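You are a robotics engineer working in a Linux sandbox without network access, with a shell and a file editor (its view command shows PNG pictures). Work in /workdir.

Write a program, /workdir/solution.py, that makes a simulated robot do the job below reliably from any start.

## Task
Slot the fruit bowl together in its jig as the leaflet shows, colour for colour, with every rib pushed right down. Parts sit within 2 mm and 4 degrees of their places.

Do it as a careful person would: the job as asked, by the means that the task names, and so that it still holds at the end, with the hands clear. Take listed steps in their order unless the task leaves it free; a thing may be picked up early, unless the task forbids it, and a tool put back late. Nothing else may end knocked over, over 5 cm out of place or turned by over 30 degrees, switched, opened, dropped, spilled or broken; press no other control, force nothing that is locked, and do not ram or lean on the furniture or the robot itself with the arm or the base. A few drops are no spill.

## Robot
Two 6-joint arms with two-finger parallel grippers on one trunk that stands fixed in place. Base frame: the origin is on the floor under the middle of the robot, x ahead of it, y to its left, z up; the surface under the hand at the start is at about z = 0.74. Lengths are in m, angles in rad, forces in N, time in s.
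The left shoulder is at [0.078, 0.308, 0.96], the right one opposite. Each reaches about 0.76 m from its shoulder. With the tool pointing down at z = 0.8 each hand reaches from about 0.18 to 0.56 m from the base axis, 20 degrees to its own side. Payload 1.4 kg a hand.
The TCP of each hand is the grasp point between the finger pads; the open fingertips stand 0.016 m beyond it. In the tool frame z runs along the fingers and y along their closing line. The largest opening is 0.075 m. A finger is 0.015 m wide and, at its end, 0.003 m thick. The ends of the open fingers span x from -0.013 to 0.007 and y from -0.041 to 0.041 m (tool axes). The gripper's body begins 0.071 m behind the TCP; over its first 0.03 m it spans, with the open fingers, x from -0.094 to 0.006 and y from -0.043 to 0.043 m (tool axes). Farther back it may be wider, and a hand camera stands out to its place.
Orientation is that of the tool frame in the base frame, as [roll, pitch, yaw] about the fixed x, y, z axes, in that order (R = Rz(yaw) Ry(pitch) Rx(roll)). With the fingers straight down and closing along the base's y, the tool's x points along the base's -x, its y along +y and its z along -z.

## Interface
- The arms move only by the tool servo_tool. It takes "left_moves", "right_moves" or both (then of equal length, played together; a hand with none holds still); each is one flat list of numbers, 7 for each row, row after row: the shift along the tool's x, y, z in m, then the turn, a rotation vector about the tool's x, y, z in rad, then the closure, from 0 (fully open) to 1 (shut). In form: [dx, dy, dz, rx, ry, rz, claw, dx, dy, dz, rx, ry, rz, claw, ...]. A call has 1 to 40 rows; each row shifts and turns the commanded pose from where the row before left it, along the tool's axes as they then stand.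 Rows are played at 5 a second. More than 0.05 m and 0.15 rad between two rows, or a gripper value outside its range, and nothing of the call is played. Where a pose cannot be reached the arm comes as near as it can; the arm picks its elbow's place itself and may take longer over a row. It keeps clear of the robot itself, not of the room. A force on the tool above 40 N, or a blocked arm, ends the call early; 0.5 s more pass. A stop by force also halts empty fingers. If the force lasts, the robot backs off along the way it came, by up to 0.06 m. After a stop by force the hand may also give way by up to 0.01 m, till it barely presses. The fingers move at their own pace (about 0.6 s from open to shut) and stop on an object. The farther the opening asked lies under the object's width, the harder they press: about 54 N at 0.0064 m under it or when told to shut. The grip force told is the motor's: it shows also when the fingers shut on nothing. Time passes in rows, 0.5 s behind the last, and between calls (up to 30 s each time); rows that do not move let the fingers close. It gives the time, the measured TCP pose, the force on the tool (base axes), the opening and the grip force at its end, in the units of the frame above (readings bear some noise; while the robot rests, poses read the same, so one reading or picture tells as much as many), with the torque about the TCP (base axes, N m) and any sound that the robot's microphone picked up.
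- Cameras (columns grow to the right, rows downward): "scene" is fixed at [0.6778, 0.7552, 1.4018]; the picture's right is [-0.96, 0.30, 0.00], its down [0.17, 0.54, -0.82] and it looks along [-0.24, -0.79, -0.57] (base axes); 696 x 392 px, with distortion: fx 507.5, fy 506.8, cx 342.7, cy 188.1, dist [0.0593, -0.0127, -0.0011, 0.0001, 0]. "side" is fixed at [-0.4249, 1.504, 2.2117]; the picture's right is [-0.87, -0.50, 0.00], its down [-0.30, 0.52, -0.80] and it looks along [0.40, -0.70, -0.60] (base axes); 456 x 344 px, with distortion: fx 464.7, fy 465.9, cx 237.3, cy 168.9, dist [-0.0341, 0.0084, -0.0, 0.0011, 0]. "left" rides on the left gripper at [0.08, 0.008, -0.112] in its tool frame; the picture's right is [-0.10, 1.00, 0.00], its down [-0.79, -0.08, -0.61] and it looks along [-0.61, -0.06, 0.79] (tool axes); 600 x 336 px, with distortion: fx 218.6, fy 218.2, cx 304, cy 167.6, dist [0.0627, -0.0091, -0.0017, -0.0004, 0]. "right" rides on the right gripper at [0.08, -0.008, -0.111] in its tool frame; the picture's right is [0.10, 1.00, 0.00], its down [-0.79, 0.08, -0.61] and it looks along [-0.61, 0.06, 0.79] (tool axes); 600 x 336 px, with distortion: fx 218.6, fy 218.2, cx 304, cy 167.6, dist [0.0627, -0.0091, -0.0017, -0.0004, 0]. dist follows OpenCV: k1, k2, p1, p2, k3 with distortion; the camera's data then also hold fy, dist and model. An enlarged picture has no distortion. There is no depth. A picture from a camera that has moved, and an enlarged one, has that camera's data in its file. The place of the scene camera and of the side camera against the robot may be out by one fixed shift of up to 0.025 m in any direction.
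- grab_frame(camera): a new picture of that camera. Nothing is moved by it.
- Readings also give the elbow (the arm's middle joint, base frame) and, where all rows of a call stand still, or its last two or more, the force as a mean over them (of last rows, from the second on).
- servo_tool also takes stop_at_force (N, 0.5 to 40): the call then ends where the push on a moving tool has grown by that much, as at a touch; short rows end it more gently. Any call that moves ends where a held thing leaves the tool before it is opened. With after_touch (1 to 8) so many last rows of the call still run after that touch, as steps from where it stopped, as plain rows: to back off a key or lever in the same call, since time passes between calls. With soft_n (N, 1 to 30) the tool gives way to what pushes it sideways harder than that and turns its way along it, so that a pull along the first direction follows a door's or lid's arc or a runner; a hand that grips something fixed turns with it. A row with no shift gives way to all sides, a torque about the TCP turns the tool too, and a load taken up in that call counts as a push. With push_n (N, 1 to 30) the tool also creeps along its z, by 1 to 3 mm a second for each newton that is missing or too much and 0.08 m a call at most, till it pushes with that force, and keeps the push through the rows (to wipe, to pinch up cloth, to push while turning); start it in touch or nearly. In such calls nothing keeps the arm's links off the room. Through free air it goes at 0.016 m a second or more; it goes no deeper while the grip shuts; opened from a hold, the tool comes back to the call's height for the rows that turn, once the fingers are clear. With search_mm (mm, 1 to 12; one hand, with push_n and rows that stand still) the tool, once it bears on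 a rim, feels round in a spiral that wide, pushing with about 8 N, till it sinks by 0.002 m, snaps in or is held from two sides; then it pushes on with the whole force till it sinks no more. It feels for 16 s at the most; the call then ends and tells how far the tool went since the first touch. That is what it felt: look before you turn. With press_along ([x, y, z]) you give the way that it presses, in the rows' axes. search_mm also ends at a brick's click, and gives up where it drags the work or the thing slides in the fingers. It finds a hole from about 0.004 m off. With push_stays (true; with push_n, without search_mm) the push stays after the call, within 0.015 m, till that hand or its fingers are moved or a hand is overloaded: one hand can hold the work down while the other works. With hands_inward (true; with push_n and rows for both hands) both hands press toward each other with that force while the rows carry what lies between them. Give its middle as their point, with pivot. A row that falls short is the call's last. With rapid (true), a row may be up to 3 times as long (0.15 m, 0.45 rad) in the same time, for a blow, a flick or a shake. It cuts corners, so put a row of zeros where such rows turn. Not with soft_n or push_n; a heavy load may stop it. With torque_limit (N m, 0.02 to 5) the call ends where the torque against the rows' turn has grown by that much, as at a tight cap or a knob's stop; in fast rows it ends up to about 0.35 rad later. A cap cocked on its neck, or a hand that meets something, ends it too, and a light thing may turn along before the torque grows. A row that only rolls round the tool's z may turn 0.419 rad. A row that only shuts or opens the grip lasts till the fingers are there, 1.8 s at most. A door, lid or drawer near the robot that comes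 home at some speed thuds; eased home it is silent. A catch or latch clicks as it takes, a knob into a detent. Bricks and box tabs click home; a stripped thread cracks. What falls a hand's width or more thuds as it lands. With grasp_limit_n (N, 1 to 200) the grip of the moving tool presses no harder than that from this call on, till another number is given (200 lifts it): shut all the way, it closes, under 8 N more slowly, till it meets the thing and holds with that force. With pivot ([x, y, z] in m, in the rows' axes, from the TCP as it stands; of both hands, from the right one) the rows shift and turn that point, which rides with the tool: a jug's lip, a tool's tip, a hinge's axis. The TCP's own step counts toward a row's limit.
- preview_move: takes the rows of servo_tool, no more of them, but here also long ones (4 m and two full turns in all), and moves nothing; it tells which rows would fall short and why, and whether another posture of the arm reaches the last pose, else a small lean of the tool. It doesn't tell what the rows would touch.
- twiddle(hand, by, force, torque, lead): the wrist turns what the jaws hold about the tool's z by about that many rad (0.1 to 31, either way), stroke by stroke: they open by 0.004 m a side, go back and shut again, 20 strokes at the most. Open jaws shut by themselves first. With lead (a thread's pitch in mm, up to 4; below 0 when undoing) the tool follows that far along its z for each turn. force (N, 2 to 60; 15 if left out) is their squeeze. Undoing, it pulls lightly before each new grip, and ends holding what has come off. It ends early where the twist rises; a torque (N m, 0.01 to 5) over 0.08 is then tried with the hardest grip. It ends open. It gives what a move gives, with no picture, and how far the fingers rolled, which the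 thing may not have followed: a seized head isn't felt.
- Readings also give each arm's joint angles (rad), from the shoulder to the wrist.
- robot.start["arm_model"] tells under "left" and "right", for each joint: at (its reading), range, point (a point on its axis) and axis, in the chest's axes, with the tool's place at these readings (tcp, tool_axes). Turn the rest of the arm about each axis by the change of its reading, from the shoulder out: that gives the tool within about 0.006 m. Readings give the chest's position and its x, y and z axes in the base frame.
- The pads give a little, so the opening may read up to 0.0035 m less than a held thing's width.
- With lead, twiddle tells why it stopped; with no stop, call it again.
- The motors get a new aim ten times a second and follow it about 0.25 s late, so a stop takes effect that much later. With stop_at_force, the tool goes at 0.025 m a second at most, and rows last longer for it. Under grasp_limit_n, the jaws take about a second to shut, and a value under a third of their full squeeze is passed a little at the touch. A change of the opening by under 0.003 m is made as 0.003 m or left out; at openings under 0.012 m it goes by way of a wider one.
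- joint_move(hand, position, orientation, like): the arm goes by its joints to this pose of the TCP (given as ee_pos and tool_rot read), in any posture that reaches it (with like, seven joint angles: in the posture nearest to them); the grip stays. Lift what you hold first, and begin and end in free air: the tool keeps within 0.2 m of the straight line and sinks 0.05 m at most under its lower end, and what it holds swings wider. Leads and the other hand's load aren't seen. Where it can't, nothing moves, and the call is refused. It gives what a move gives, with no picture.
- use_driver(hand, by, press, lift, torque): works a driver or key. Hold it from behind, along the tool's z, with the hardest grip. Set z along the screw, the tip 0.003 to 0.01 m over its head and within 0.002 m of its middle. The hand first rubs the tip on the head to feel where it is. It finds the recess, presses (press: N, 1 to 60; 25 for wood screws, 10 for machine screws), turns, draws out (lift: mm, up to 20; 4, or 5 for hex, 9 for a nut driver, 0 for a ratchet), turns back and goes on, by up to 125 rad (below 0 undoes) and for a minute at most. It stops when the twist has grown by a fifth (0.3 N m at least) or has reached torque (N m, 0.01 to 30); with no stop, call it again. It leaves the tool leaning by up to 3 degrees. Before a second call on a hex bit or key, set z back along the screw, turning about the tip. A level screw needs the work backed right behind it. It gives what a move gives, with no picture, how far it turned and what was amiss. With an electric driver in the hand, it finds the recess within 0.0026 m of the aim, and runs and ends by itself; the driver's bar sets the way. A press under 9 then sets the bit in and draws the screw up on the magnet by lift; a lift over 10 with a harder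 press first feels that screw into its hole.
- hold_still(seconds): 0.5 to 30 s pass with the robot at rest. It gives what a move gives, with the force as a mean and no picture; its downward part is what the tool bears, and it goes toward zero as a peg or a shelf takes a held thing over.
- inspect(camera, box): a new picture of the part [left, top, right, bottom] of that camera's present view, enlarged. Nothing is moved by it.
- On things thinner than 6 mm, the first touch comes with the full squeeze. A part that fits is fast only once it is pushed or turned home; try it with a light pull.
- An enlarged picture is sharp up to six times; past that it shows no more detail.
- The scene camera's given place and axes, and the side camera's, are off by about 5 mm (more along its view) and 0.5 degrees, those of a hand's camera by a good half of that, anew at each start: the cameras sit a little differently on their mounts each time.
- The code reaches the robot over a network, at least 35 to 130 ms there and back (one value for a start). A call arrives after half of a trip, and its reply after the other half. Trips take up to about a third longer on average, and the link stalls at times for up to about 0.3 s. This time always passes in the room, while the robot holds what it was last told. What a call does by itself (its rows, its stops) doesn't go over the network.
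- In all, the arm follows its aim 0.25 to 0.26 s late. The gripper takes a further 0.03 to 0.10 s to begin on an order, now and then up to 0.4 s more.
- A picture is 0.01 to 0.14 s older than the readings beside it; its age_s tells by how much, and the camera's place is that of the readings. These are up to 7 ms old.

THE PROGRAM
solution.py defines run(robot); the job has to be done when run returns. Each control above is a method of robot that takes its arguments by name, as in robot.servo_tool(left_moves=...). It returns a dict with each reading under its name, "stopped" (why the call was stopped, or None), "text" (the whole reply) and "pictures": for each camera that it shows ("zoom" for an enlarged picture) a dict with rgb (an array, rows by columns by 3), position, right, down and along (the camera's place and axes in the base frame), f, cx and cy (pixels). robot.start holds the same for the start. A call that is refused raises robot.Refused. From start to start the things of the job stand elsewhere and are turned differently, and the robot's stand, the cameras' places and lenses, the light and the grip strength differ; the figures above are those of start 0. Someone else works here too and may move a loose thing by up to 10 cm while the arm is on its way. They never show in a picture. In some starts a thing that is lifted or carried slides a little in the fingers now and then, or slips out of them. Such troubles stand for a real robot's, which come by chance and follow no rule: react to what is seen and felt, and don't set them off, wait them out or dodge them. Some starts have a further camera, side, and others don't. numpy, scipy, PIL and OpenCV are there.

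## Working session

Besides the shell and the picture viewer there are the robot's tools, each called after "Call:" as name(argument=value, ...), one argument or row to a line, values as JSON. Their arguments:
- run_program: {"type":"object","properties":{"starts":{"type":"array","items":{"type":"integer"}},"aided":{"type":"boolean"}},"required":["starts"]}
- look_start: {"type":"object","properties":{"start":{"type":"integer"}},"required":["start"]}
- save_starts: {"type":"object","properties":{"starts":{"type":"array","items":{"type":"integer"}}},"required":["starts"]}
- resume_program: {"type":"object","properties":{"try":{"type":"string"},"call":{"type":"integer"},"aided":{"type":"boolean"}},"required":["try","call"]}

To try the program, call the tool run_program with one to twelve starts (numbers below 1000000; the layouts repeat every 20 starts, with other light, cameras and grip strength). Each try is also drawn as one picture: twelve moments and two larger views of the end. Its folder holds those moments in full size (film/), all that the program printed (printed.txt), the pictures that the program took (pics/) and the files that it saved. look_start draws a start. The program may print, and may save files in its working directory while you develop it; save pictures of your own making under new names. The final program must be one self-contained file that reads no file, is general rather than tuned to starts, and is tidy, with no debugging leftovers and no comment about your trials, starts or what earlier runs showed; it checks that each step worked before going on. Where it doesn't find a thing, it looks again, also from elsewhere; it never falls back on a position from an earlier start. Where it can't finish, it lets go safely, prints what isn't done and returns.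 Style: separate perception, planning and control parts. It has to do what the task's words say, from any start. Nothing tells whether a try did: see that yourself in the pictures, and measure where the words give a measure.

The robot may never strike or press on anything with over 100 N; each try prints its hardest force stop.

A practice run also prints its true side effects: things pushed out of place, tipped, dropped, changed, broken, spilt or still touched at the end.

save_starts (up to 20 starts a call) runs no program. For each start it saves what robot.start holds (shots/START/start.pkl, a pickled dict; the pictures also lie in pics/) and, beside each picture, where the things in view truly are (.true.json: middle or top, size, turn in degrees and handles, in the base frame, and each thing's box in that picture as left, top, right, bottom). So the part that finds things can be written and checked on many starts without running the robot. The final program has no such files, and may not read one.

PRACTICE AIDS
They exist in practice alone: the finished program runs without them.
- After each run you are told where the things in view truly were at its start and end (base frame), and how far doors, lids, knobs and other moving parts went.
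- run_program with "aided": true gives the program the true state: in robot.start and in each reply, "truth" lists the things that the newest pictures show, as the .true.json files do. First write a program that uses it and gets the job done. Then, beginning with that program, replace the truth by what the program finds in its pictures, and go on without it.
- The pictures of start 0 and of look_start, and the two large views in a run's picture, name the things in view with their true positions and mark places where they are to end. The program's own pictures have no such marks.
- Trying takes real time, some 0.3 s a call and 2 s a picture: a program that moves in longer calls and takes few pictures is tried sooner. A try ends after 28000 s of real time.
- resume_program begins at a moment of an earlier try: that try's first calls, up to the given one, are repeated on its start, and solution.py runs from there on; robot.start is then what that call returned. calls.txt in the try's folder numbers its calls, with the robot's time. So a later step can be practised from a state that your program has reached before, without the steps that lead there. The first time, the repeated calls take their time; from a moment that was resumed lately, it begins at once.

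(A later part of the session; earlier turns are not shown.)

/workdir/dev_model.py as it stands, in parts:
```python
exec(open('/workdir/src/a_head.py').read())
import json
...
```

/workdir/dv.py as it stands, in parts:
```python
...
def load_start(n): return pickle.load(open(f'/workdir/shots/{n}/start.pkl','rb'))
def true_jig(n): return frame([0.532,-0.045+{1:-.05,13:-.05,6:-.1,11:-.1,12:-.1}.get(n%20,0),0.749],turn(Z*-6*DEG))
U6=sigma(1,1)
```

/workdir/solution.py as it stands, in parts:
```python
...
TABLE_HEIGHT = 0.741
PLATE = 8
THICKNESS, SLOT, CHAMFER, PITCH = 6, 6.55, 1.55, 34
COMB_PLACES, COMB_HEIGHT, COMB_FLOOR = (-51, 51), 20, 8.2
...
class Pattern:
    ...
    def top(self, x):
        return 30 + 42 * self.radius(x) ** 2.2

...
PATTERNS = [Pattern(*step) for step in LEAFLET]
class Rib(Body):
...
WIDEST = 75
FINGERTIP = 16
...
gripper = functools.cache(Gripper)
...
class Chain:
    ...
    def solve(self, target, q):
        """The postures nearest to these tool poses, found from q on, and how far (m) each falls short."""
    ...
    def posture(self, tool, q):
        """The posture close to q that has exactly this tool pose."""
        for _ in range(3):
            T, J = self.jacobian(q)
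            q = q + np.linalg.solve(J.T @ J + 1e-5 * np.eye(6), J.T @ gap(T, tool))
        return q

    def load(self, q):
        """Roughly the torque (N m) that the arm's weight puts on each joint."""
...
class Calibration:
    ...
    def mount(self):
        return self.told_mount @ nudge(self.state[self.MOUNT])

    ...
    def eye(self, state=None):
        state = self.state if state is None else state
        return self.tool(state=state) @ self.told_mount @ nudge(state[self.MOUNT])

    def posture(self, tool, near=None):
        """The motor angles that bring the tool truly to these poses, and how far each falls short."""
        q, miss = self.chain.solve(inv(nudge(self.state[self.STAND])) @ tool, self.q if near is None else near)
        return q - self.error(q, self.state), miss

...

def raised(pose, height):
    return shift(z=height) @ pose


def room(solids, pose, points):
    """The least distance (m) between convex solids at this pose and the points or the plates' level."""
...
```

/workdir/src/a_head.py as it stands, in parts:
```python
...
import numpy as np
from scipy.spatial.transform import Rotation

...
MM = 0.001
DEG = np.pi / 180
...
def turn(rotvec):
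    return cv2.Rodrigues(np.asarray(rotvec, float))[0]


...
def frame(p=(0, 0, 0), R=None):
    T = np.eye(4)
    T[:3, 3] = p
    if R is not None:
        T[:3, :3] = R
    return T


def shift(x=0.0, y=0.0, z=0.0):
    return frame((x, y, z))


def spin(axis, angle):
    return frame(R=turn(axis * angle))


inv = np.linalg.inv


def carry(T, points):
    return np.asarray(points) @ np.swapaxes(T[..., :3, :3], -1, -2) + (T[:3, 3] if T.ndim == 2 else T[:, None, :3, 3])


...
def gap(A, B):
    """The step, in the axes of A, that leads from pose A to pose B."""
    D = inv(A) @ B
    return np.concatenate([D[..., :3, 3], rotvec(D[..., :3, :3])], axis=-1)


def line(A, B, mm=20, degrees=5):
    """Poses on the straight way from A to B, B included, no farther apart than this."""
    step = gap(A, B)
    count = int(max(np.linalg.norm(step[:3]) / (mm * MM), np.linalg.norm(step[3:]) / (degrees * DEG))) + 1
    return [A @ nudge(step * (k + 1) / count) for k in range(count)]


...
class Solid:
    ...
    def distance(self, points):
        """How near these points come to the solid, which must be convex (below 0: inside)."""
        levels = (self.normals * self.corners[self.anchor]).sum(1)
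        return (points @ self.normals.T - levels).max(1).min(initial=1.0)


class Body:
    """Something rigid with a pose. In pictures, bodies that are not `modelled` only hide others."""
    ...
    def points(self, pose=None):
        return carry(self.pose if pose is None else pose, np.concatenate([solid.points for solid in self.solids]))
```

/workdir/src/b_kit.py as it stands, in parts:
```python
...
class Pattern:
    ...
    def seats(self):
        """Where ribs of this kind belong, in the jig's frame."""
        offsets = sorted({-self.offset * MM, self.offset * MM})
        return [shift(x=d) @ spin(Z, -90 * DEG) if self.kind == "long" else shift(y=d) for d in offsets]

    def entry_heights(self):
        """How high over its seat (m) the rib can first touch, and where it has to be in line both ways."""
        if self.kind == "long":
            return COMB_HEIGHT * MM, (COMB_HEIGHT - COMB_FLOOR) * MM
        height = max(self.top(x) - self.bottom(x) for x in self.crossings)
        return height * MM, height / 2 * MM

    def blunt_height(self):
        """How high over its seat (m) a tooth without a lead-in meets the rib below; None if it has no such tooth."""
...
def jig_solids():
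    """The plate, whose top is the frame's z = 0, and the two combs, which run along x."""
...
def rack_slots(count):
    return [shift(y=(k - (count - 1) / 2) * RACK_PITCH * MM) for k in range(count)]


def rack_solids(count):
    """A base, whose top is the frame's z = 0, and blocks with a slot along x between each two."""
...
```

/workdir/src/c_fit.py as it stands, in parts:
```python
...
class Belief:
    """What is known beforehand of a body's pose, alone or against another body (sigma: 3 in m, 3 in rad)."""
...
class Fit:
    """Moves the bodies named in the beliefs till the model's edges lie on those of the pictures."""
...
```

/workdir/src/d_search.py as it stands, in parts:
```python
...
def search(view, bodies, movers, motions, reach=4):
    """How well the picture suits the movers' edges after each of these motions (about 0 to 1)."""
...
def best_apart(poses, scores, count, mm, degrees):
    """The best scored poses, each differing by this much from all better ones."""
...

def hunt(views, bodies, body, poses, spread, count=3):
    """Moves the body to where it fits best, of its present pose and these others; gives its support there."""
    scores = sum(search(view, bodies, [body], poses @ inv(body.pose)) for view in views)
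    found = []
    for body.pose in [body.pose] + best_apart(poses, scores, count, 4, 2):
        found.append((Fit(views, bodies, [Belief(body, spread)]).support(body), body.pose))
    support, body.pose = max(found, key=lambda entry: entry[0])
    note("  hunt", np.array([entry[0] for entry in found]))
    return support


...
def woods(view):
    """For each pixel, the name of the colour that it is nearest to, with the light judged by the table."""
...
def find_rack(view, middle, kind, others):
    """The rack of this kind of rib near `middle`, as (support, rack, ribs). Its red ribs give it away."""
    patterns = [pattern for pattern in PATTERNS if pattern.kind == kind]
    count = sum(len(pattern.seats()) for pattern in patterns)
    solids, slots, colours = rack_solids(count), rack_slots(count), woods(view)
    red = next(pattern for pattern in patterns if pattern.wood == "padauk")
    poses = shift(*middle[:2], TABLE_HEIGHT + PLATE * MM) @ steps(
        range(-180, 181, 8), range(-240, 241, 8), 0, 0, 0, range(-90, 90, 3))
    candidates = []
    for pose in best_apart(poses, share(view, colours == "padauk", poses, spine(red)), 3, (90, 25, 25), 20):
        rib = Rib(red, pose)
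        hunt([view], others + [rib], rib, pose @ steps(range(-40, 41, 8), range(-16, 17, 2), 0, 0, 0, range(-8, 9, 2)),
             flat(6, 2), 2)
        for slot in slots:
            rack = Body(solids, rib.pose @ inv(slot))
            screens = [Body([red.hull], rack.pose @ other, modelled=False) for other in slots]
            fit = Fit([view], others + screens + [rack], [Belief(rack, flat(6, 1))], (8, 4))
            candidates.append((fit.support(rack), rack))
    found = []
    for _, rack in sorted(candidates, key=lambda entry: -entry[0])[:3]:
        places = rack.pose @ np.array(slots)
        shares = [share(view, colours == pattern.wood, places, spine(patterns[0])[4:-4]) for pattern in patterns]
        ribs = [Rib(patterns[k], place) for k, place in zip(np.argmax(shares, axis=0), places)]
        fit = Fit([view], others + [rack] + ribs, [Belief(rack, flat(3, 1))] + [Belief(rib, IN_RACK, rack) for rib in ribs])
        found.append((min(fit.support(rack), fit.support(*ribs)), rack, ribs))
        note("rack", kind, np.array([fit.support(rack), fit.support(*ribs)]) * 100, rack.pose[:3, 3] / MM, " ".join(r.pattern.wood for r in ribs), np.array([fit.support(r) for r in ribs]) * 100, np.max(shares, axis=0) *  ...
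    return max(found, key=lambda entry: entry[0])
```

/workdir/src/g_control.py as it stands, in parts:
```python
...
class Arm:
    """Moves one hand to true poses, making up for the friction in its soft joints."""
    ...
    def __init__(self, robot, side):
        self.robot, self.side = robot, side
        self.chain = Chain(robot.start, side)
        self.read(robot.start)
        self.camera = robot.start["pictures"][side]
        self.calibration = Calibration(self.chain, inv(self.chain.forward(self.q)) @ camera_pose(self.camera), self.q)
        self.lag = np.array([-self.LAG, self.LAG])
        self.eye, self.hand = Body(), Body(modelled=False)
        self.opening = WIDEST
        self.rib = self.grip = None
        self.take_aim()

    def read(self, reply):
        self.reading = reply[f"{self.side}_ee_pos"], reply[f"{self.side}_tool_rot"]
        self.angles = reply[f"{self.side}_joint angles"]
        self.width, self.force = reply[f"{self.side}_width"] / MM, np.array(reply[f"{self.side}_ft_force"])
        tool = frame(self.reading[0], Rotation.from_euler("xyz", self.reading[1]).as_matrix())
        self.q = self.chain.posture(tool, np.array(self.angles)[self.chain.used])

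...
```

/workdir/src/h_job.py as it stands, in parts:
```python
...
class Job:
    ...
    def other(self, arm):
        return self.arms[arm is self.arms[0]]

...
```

View /workdir/m1.png

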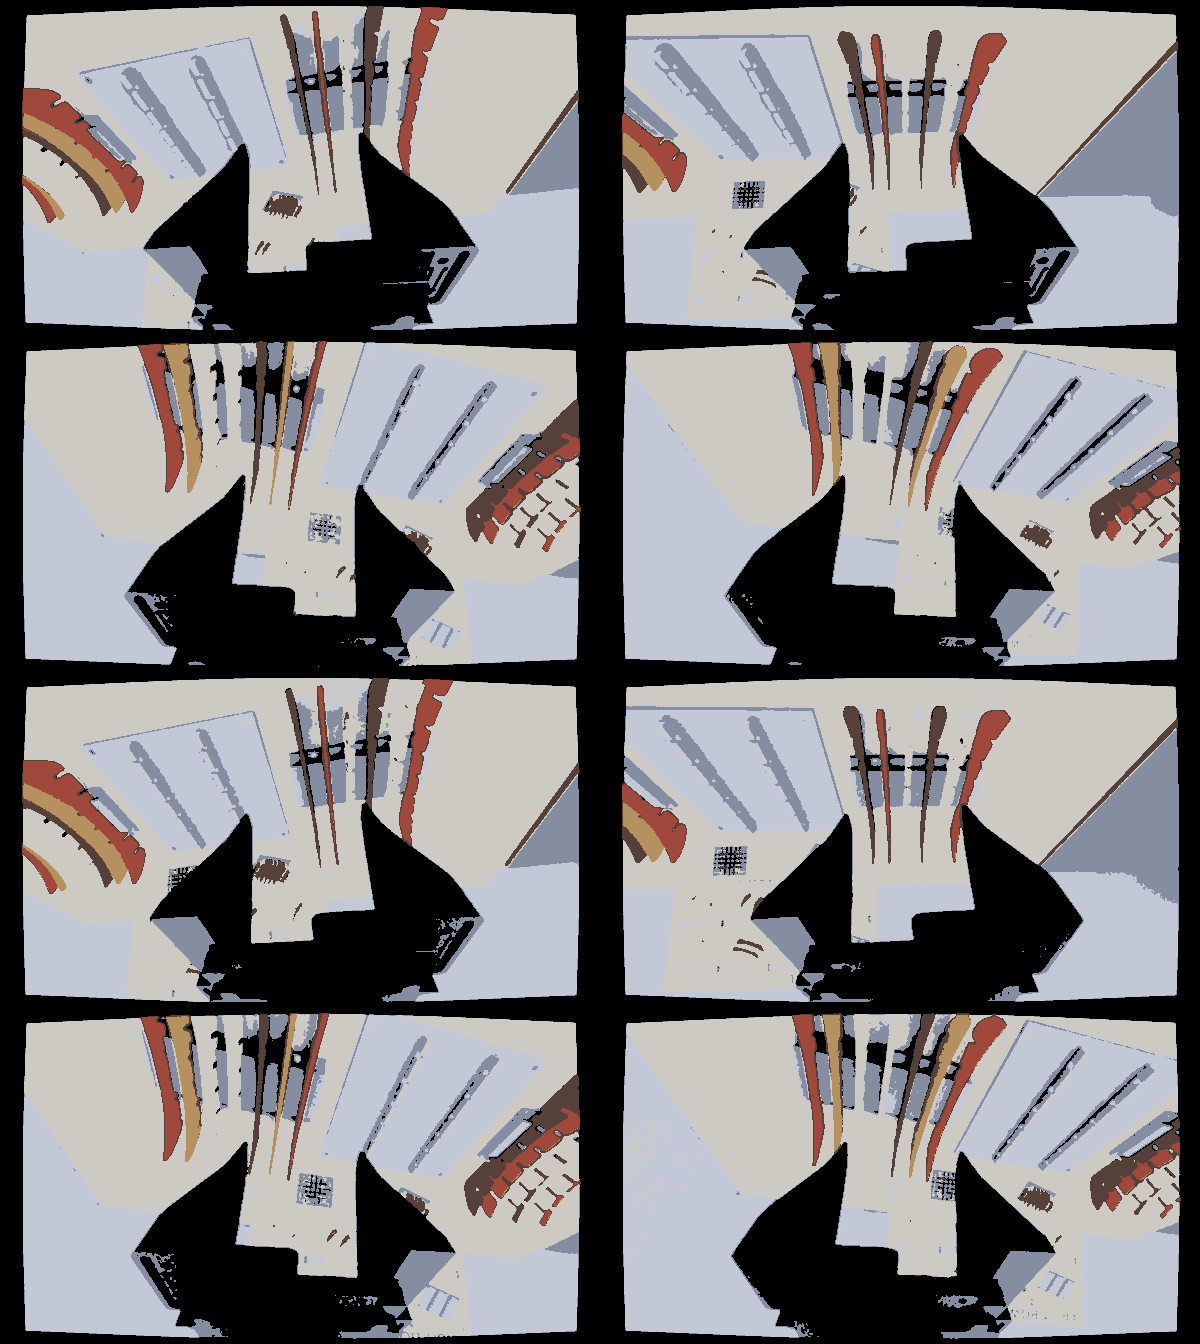

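```bash
cd /workdir && python3 - <<'E'
s=open('src/d_search.py').read()
s=s.replace('''    count = sum(len(pattern.seats()) for pattern in patterns)
    solids, slots, colours = rack_solids(count), rack_slots(count), woods(view)
''','''    solids, slots, colours = rack_solids(len(patterns)), rack_slots(len(patterns)), woods(view)
''').replace('''[pattern for pattern in PATTERNS if pattern.kind == kind]''','''[pattern for pattern in PATTERNS if pattern.kind == kind for _ in pattern.seats()]''')
s=s.replace('''        ribs = [Rib(patterns[k], place) for k, place in zip(np.argmax(shares, axis=0), places)]
''','''        ribs = [Rib(patterns[k], places[slot]) for k, slot in zip(*linear_sum_assignment(shares, maximize=True))]
''').replace('''        found.append((min(fit.support(rack), fit.support(*ribs)), rack, ribs))
''','''        found.append((min(fit.support(rack), fit.support(*ribs)), rack, [rib for rib in ribs if fit.support(rib) > 0.25]))
''').replace(', np.max(shares, axis=0) * 100)',')').replace('''rack.pose[:3, 3] / MM, " ".join(r.pattern.wood for r in ribs)''','''rack.pose[:3, 3] / MM, " ".join(r.pattern.wood for r in sorted(ribs, key=lambda r: r.pose[1, 3]))''')
s=s.replace('''def hunt(views, bodies, body, poses, spread, count=3):
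    """Moves the body to where it fits best, of its present pose and these others; gives its support there."""
    scores = sum(search(view, bodies, [body], poses @ inv(body.pose)) for view in views)
    found = []
    for body.pose in [body.pose] + best_apart(poses, scores, count, 4, 2):
        found.append((Fit(views, bodies, [Belief(body, spread)]).support(body), body.pose))
    support, body.pose = max(found, key=lambda entry: entry[0])
''','''def hunt(views, bodies, body, poses, spread, count=3, margin=0.0):
    """Moves the body to the one of these poses that fits best, if that is better by the margin; gives its support."""
    scores = sum(search(view, bodies, [body], poses @ inv(body.pose)) for view in views)
    found, present = [], body.pose
    for guess in [present] + best_apart(poses, scores, count, 4, 2):
        body.pose = guess
        support = Fit(views, bodies, [Belief(body, spread)]).support(body)
        found.append((support + margin * (guess is present), support, body.pose))
    _, support, body.pose = max(found, key=lambda entry: entry[0])
''').replace('np.array([entry[0] for entry in found]))\n    return support','np.array([entry[1] for entry in found]) * 100, gap(present, body.pose) / U6)\n    return support')
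open('src/d_search.py','w').write(s)
s=open('src/a_head.py').read()
s=s.replace('from scipy.spatial.transform','from scipy.optimize import linear_sum_assignment\nfrom scipy.spatial.transform')
s=s.replace('''def spin(axis''','''def raised(pose, height):
    return shift(z=height) @ pose


def spin(axis''')
s=s.replace('''inv = np.linalg.inv
''','''inv = np.linalg.inv
FLIP = spin(Z, np.pi)
''')
open('src/a_head.py','w').write(s)
E
cat > src/f_plan.py <<'E'
# ======================================================================================
# Planning
# ======================================================================================

PICK_OPENING, RELEASE_OPENING, HANDOVER_OPENING = 20, 14, 30
AMPLE = 30 * MM


def tool_pose(position, heading, tilt):
    """The fingers point down, swung by `tilt` toward `heading`; the camera is behind them."""
    return frame(position, turn(Z * heading) @ turn(-Y * tilt) @ np.diag([-1.0, 1.0, -1.0]))


def cloud(bodies):
    return np.concatenate([body.points() for body in bodies] + [np.empty((0, 3))])


def clearance(solids, pose, points):
    """The least distance (m) between convex solids at this pose and the points, or AMPLE if that is less."""
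    corners = np.concatenate([solid.corners for solid in solids])
    local = carry(inv(pose), points)
    local = local[((local > corners.min(0) - AMPLE) & (local < corners.max(0) + AMPLE)).all(1)]
    return min([AMPLE] + [solid.distance(local) for solid in solids])


def room(solids, pose, points):
    """The clearance from the points and from the level of the plates."""
    lowest = carry(pose, np.concatenate([solid.corners for solid in solids]))[:, 2].min()
    return min(lowest - TABLE_HEIGHT - PLATE * MM, clearance(solids, pose, points))


def crowding(distance):
    return np.inf if distance < 1.5 * MM else (max(0, 10 - distance / MM) / 3.5) ** 2


def strain(arm, tools):
    """How awkward these tool poses are for an arm: 0 if easy, infinite if out of reach."""
    q, miss = arm.calibration.posture(tools, arm.chain.rest)
    margin = np.minimum(q - arm.chain.low, arm.chain.high - q)
    cost = ((np.maximum(0, 0.25 - margin) / 0.15) ** 2).sum(-1)
    cost = cost + (np.maximum(0, 1.05 - q[..., 2]) / 0.2) ** 2 + (np.maximum(0, 0.85 - q[..., 2]) / 0.1) ** 2
    return np.where(miss < 0.5 * MM, cost, np.inf)


def leaning(seat, height, lean):
    """A rib's pose so high over its seat, leaning as far toward `lean` as the combs allow there."""
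    engaged = max(0.1, COMB_HEIGHT - COMB_FLOOR - CHAMFER - height / MM)
    most = 0.9 * (SLOT - THICKNESS) / engaged
    pivot = shift(z=COMB_FLOOR * MM)
    return raised(seat, height) @ pivot @ spin(X, np.clip(lean, -most, most)) @ inv(pivot)


def way_in(pattern, seat, lean, low, rocking):
    """The rib's poses from the mouth of its slots down to the height `low`, rocking lengthwise if need be."""
    gate = pattern.entry_heights()[1]
    catch = pattern.blunt_height() or (gate if rocking else -np.inf)
    heights = np.r_[np.arange(gate + 2 * MM, low, -1.5 * MM), low]
    return [leaning(seat, height, lean) @ shift(x=1.5 * MM * (-1) ** k * (-6 * MM < height - catch < 5 * MM))
            for k, height in enumerate(heights)]


def release_height(tool, points):
    """How high over this pose the fingers have to stop to keep clear of the points."""
    heights = np.arange(30) * MM
    return next((h for h in heights if room(gripper(RELEASE_OPENING).solids, raised(tool, h), points) > 0.5 * MM), np.inf)


def fingertip(hold):
    return (hold @ shift(z=FINGERTIP * MM))[..., :3, 3]


@functools.cache
def pinches(pattern):
    """The ways to pinch a rib from above, as tool poses in its frame that head along its x, and their costs."""
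    holds, costs = [], []
    for tilt, x, bite in itertools.product(range(0, 61, 5), np.arange(-110.5, 52, 8.5), (10, 14, 20)):
        hold = tool_pose((x * MM, 0, (pattern.top(x) - bite) * MM), 0, tilt * DEG) @ shift(z=-FINGERTIP * MM)
        space = clearance(gripper(HANDOVER_OPENING).housing, hold, pattern.solid.points)
        on_slot = pattern.kind == "long" and np.abs(pattern.crossings - x).min() < 6 and bite < 20
        if abs(x) < pattern.half_length - 20 and space > 4 * MM and not on_slot:
            holds.append(hold)
            costs.append(crowding(space) + ((20 - bite) / 8) ** 2 + ((tilt - 25) / 22) ** 2)
    return np.array(holds), np.array(costs)


def passing(given, taken):
    """The cost of a handover from each of these holds to each of those, the hands facing each other."""
    corners = np.concatenate([solid.corners for solid in gripper(HANDOVER_OPENING).solids])
    apart = -np.add.outer(*(carry(holds, corners)[..., 0].max(1) for holds in (given, taken))) / MM
    cost = 3.5 + (np.maximum(0, 45 - apart) / 15) ** 2 + (fingertip(given)[:, :1] / (120 * MM)) ** 2
    return np.where(apart > 20, cost, np.inf)


class Route:
    """The best ways for a rib to get to its seat, from where it stands or from a hold, by handovers if need be."""

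    def __init__(self, arms, pattern, seat, points):
        self.arms, self.pattern, self.points = arms, pattern, points
        self.holds, self.costs = pinches(pattern)
        self.near = points[np.linalg.norm(points - seat[:3, 3], axis=1) < 0.2]
        # A long rib may lean as it enters the combs, which spares the arm some reach.
        leans = np.array((0, -4, 4, -8, 8, -12, 12) if pattern.kind == "long" else (0,)) * DEG
        self.entries = [(pose, lean) for pose in (seat, seat @ FLIP) for lean in leans]
        setting = [self.setting(arm, self.holds).min(0) + self.costs for arm in arms]
        table = passing(self.holds, self.holds) + self.costs[:, None]
        self.onward = {arm: np.minimum(own, (table + others).min(1)) for arm, own, others in zip(arms, setting, setting[::-1])}

    def setting(self, arm, holds):
        """The cost of setting the rib in by each entry (rows) with each hold."""
        gate = self.pattern.entry_heights()[1]
        table = np.array([strain(arm, leaning(seat, gate, lean) @ holds) + 0.55 * abs(lean) / DEG for seat, lean in self.entries])
        lifts = (0, 4) if self.pattern.kind == "long" else (4, 8, 12)
        for k in np.flatnonzero(np.isfinite(table.min(0))):
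            row = table[:, k].argmin()
            tool = self.entries[row][0] @ holds[k]
            cost = min(crowding(room(gripper(RELEASE_OPENING).solids, raised(tool, lift * MM), self.near)) + (lift / 7) ** 2
                       for lift in lifts)
            table[:, k] = np.where(np.arange(len(table)) == row, table[row, k] + cost, np.inf)
        return table + (fingertip(holds)[:, 0] / (45 * MM)) ** 2

    def pick(self, rib):
        """The best (arm, rib pose, hold) to pick the rib up with; None if there is no way."""
        near = self.points[np.linalg.norm(self.points - rib.pose[:3, 3], axis=1) < 0.25]
        best, choice = np.inf, None
        for arm, pose in itertools.product(self.arms, (rib.pose, rib.pose @ FLIP)):
            onward = np.minimum(self.onward[arm], (passing(self.holds, self.holds) + self.onward[partner(self.arms, arm)]).min(1))
            costs = strain(arm, pose @ self.holds) + self.costs + onward
            for k in np.argsort(costs):
                if costs[k] >= best:
                    break
                cost = costs[k] + crowding(room(gripper(PICK_OPENING).solids, pose @ self.holds[k], near))
                if cost < best:
                    best, choice = cost, (arm, pose, self.holds[k])
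        note("pick cost %.1f" % best)
        return choice

    def next_step(self, arm):
        """For the arm that holds the rib: the (seat, lean) to set it in by, or else the other hand's hold."""
        hold = arm.hold()[None]
        direct = self.setting(arm, hold)[:, 0]
        handed = passing(hold, self.holds)[0] + self.onward[partner(self.arms, arm)]
        note("next step %.1f %.1f" % (direct.min(), handed.min()), arm.side, fingertip(hold)[0] / MM)
        if np.isfinite(direct.min()) and direct.min() < handed.min() + 2:
            return self.entries[direct.argmin()], None
        return None, self.holds[handed.argmin()] if np.isfinite(handed.min()) else None


def partner(arms, arm):
    return arms[arm is arms[0]]


def pressing_pose(arms, rib, points):
    """The best (arm, tool pose) to touch the rib's higher half with shut fingertips; None if there is no way."""
    best, choice = np.inf, None
    for arm, pose in itertools.product(arms, (rib.pose, rib.pose @ FLIP)):
        wish = np.clip(pose[2, 0] / (0.5 * DEG), -1, 1) * 70
        places = [(x, tilt) for x in np.arange(-102, 103, 17) for tilt in range(0, 51, 10)
                  if np.abs(rib.pattern.crossings - x).min() > 6 and abs(x) < rib.pattern.half_length - 10]
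        tools = pose @ np.array([tool_pose((x * MM, 0, rib.pattern.top(x) * MM), 0, tilt * DEG) for x, tilt in places])
        tools = tools @ shift(z=-FINGERTIP * MM)
        costs = strain(arm, tools) + [((x - wish) / 30) ** 2 + (tilt / 25) ** 2 for x, tilt in places]
        for tool, cost in zip(tools, costs):
            if cost < best and room(gripper(0).solids, raised(tool, 8 * MM), np.r_[points, rib.points()]) > 2 * MM:
                best, choice = cost, (arm, tool)
    return choice


def meeting_place(giver, taker, taker_hold, jig):
    """A pose in free air where the rib (in the taker's sense of direction) suits both hands."""
    places, costs = [], []
    for x, y, yaw in itertools.product((-130, -100, -70, -40), range(-80, 81, 20), range(-30, 31, 10)):
        middle = jig.pose[:3, 3] + np.array([x, y, 100]) * MM
        places.append(frame(middle, turn(Z * (yaw - 90 * taker.outward) * DEG)))
        costs.append((yaw / 30) ** 2 + (y / 100) ** 2 + ((x + 70) / 80) ** 2)
    places = np.array(places)
    for arm, hold in ((giver, FLIP @ giver.hold()), (taker, taker_hold)):
        costs = costs + strain(arm, places @ hold) + strain(arm, raised(places @ hold, 40 * MM))
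    return places[costs.argmin()] if np.isfinite(costs.min()) else None


def gaze(arm, target, heading, elevation, distance):
    """The tool pose whose camera sees the target from so far off, in the half of its picture free of fingers."""
    tool = tool_pose((0, 0, 0), heading, 70 * DEG - elevation)
    sight = turn(Z * heading) @ (np.cos(elevation), 0, -np.sin(elevation))
    tool[:3, 3] = target - distance * sight - (tool @ arm.calibration.told_mount)[:3, 3]
    return tool


def vantage(arm, target, points, inward, elevation, distance):
    """An easy pose, clear of the points, from which the camera sees the target about as wished (degrees, mm)."""
    tools, costs = [], []
    for aside, up, back in itertools.product(range(-50, 51, 10), (-6, 0, 8, 16), (-40, 0, 40, 80)):
        heading = (aside - inward * arm.outward) * DEG
        tools.append(gaze(arm, target, heading, (elevation + up) * DEG, (distance + back) * MM))
        costs.append((aside / 20) ** 2 + (up / 10) ** 2 + (back / (50 if back > 0 else 25)) ** 2)
    costs = costs + strain(arm, np.array(tools))
    for k in np.argsort(costs)[:np.isfinite(costs).sum()]:
        if room(gripper(WIDEST).solids, tools[k], points) >= AMPLE:
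            return tools[k]
    return None


def way_between(arm, start, goal, points):
    """Tool poses that lead up, across and down to the goal, as low as leaves room for the hand and its load."""
    best, way = 4 * MM, None
    for height in min(start[2, 3], goal[2, 3]) + np.arange(0, 200, 20) * MM:
        first, last = (raised(pose, max(0, height - pose[2, 3])) for pose in (start, goal))
        across = line(first, last, 12, 3)
        space = min(arm.room(pose, points) for pose in [first] + across) - arm.calibration.posture(np.array(across))[1].max()
        if space > best:
            best, way = space, line(start, first, 12) + across + line(last, goal, 12)
        if best >= 18 * MM:
            break
    note("way", arm.side, round(best / MM, 1), round(height, 3))
    return way


def correction(jacobian, error, tolerance):
    """The joint turns that best remove an error, leaving alone joints whose friction would do more harm than good."""
    J, error = jacobian / tolerance[:, None], error / tolerance
    harm = (J ** 2).sum(0) * (np.array([1.6, 4, 3, 2, 2, 2]) * 1e-3) ** 2
    best = np.inf, None
    for chosen in map(np.array, itertools.product((0, 1), repeat=6)):
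        K = J * chosen
        turns = np.linalg.solve(K.T @ K + np.eye(6) / 0.2 ** 2, K.T @ error)
        cost = ((error - K @ turns) ** 2).sum() + harm @ chosen
        if cost < best[0] and chosen.any():
            best = cost, turns
    return best[1]


E
cat > /tmp/plan_test.py <<'E'
exec(open('/workdir/dv.py').read())
def note(*a): pass
class FR:
    def __init__(s,n): s.start=load_start(n)
    def joint_move(s,**k): return s.start
LW='walnut padauk maple walnut maple padauk'.split();SW='padauk oak maple maple walnut oak padauk'.split()
PN={p.name:p for p in PATTERNS}
def desc(h): 
    tip=fingertip(h);return 'x %.0f z %.0f tilt %.0f'%(tip[0]/MM,tip[2]/MM,np.degrees(np.arctan2(h[0,2],-h[2,2])))
for n in map(int,sys.argv[1:]):
    r=FR(n);arms=[Arm(r,'left'),Arm(r,'right')];J=true_jig(n);jig=Body(jig_solids(),J)
    RL=Body(rack_solids(6),J@shift(y=.265));RS=Body(rack_solids(7),J@shift(y=-.281))
    ribs=[Rib(PN[f'long {w} rib'],RL.pose@s) for w,s in zip(LW,rack_slots(6))]+[Rib(PN[f'short {w} rib'],RS.pose@s) for w,s in zip(SW,rack_slots(7))]
    todo=list(ribs)
    for p in PATTERNS:
        for seat in p.seats():
            rib=[b for b in todo if b.pattern is p][0];todo.remove(rib);t=time.time()
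            pts=cloud([jig,RL,RS]+[b for b in ribs if b is not rib])
            R=Route(arms,p,J@seat,pts);arm,pose,hold=R.pick(rib)
            out='%-18s %5.0f %.1fs | %s %s q2 %.2f room %.0f'%(p.name,seat[:2,3].sum()/MM,time.time()-t,arm.side,desc(hold),arm.calibration.posture(pose@hold)[0][2],room(gripper(20).solids,pose@hold,pts)/MM)
            for k in range(3):
                arm.grip=inv(hold@arm.calibration.mount())
                entry,th=R.next_step(arm)
                if entry:
                    out+=' | lean %.0f q2 %.2f low %.0f'%(entry[1]/DEG,arm.calibration.posture(leaning(entry[0],0.016,entry[1])@hold)[0][2],release_height(entry[0]@hold,pts)/MM);break
                m=meeting_place(arm,partner(arms,arm),th,jig);arm,hold=partner(arms,arm),th
                out+=' -> %s %s %s'%(arm.side,desc(hold),'NO MEET' if m is None else '')
            print(out);rib.pose=J@seat
E
python3 - <<'E'
s=open('/workdir/src/g_control.py').read()
s=s.replace('''        self.robot, self.side = robot, side
''','''        self.robot, self.side, self.outward = robot, side, 1 if side == "left" else -1
''')
open('/workdir/src/g_control.py','w').write(s)
E
python3 /tmp/plan_test.py 0 6
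```

```text
long walnut rib      -17 3.5s | left x -9 z 17 tilt 30 q2 1.58 room 6 | lean 4 q2 0.85 low 0
long walnut rib       17 3.7s | left x -110 z 41 tilt 45 q2 2.47 room 6 -> right x -9 z 17 tilt 30  | lean 0 q2 0.93 low 0
long padauk rib      -51 4.9s | left x -9 z 26 tilt 30 q2 1.62 room 6 | lean 0 q2 1.01 low 0
long padauk rib       51 3.7s | left x -110 z 43 tilt 35 q2 2.25 room 7 -> right x -17 z 16 tilt 40  | lean 0 q2 0.82 low 0
long maple rib       -85 4.4s | left x 0 z 28 tilt 25 q2 1.45 room 11 | lean 0 q2 1.15 low 0
long maple rib        85 2.8s | left x -76 z 35 tilt 30 q2 2.01 room 30 -> right x -51 z 30 tilt 40  | lean -8 q2 0.92 low 0
short walnut rib       0 4.6s | right x -102 z 47 tilt 25 q2 2.28 room 7 | lean 0 q2 1.61 low 0
short padauk rib     -34 4.7s | right x -34 z 20 tilt 15 q2 1.74 room 7 | lean 0 q2 1.21 low 0
short padauk rib      34 5.1s | right x -34 z 20 tilt 20 q2 1.80 room 7 | lean 0 q2 0.98 low 2
short oak rib        -68 5.4s | right x 0 z 29 tilt 20 q2 1.70 room 7 | lean 0 q2 1.27 low 0
short oak rib         68 5.1s | right x -34 z 26 tilt 25 q2 1.96 room 12 | lean 0 q2 0.89 low 7
short maple rib     -102 5.1s | right x 0 z 37 tilt 20 q2 1.70 room 7 | lean 0 q2 1.37 low 6
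short maple rib      102 4.8s | right x -85 z 43 tilt 50 q2 2.70 room 30 -> left x -34 z 42 tilt 20  | lean 0 q2 1.20 low 3
long walnut rib      -17 3.8s | right x -17 z 17 tilt 35 q2 0.94 room 4 | lean 0 q2 1.46 low 0
long walnut rib       17 4.0s | left x -110 z 41 tilt 50 q2 2.41 room 7 -> right x -8 z 11 tilt 25  | lean 0 q2 1.09 low 0
long padauk rib      -51 4.8s | left x -110 z 43 tilt 40 q2 2.10 room 7 -> right x -9 z 16 tilt 30  | lean 0 q2 1.62 low 0
long padauk rib       51 4.4s | left x -110 z 43 tilt 35 q2 2.21 room 7 -> right x -17 z 16 tilt 35  | lean 0 q2 0.87 low 0
long maple rib       -85 4.5s | left x -26 z 29 tilt 35 q2 1.68 room 10 | lean 0 q2 0.96 low 0
long maple rib        85 4.1s | left x -102 z 43 tilt 40 q2 2.24 room 30 -> right x -17 z 28 tilt 35  | lean -8 q2 0.89 low 0
short walnut rib       0 4.6s | right x -102 z 47 tilt 25 q2 2.24 room 7 | lean 0 q2 1.93 low 0
short padauk rib     -34 4.6s | right x -34 z 20 tilt 15 q2 1.50 room 7 | lean 0 q2 1.49 low 0
short padauk rib      34 5.3s | right x -34 z 20 tilt 15 q2 1.72 room 7 | lean 0 q2 1.28 low 0
short oak rib        -68 4.8s | right x 0 z 29 tilt 20 q2 1.50 room 7 | lean 0 q2 1.49 low 0
short oak rib         68 5.4s | right x 0 z 25 tilt 20 q2 1.65 room 9 | lean 0 q2 1.03 low 3
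short maple rib     -102 4.4s | right x 0 z 37 tilt 20 q2 1.55 room 7 | lean 0 q2 1.54 low 6
short maple rib      102 5.3s | right x -34 z 38 tilt 20 q2 1.79 room 24 | lean 0 q2 1.08 low 7
```

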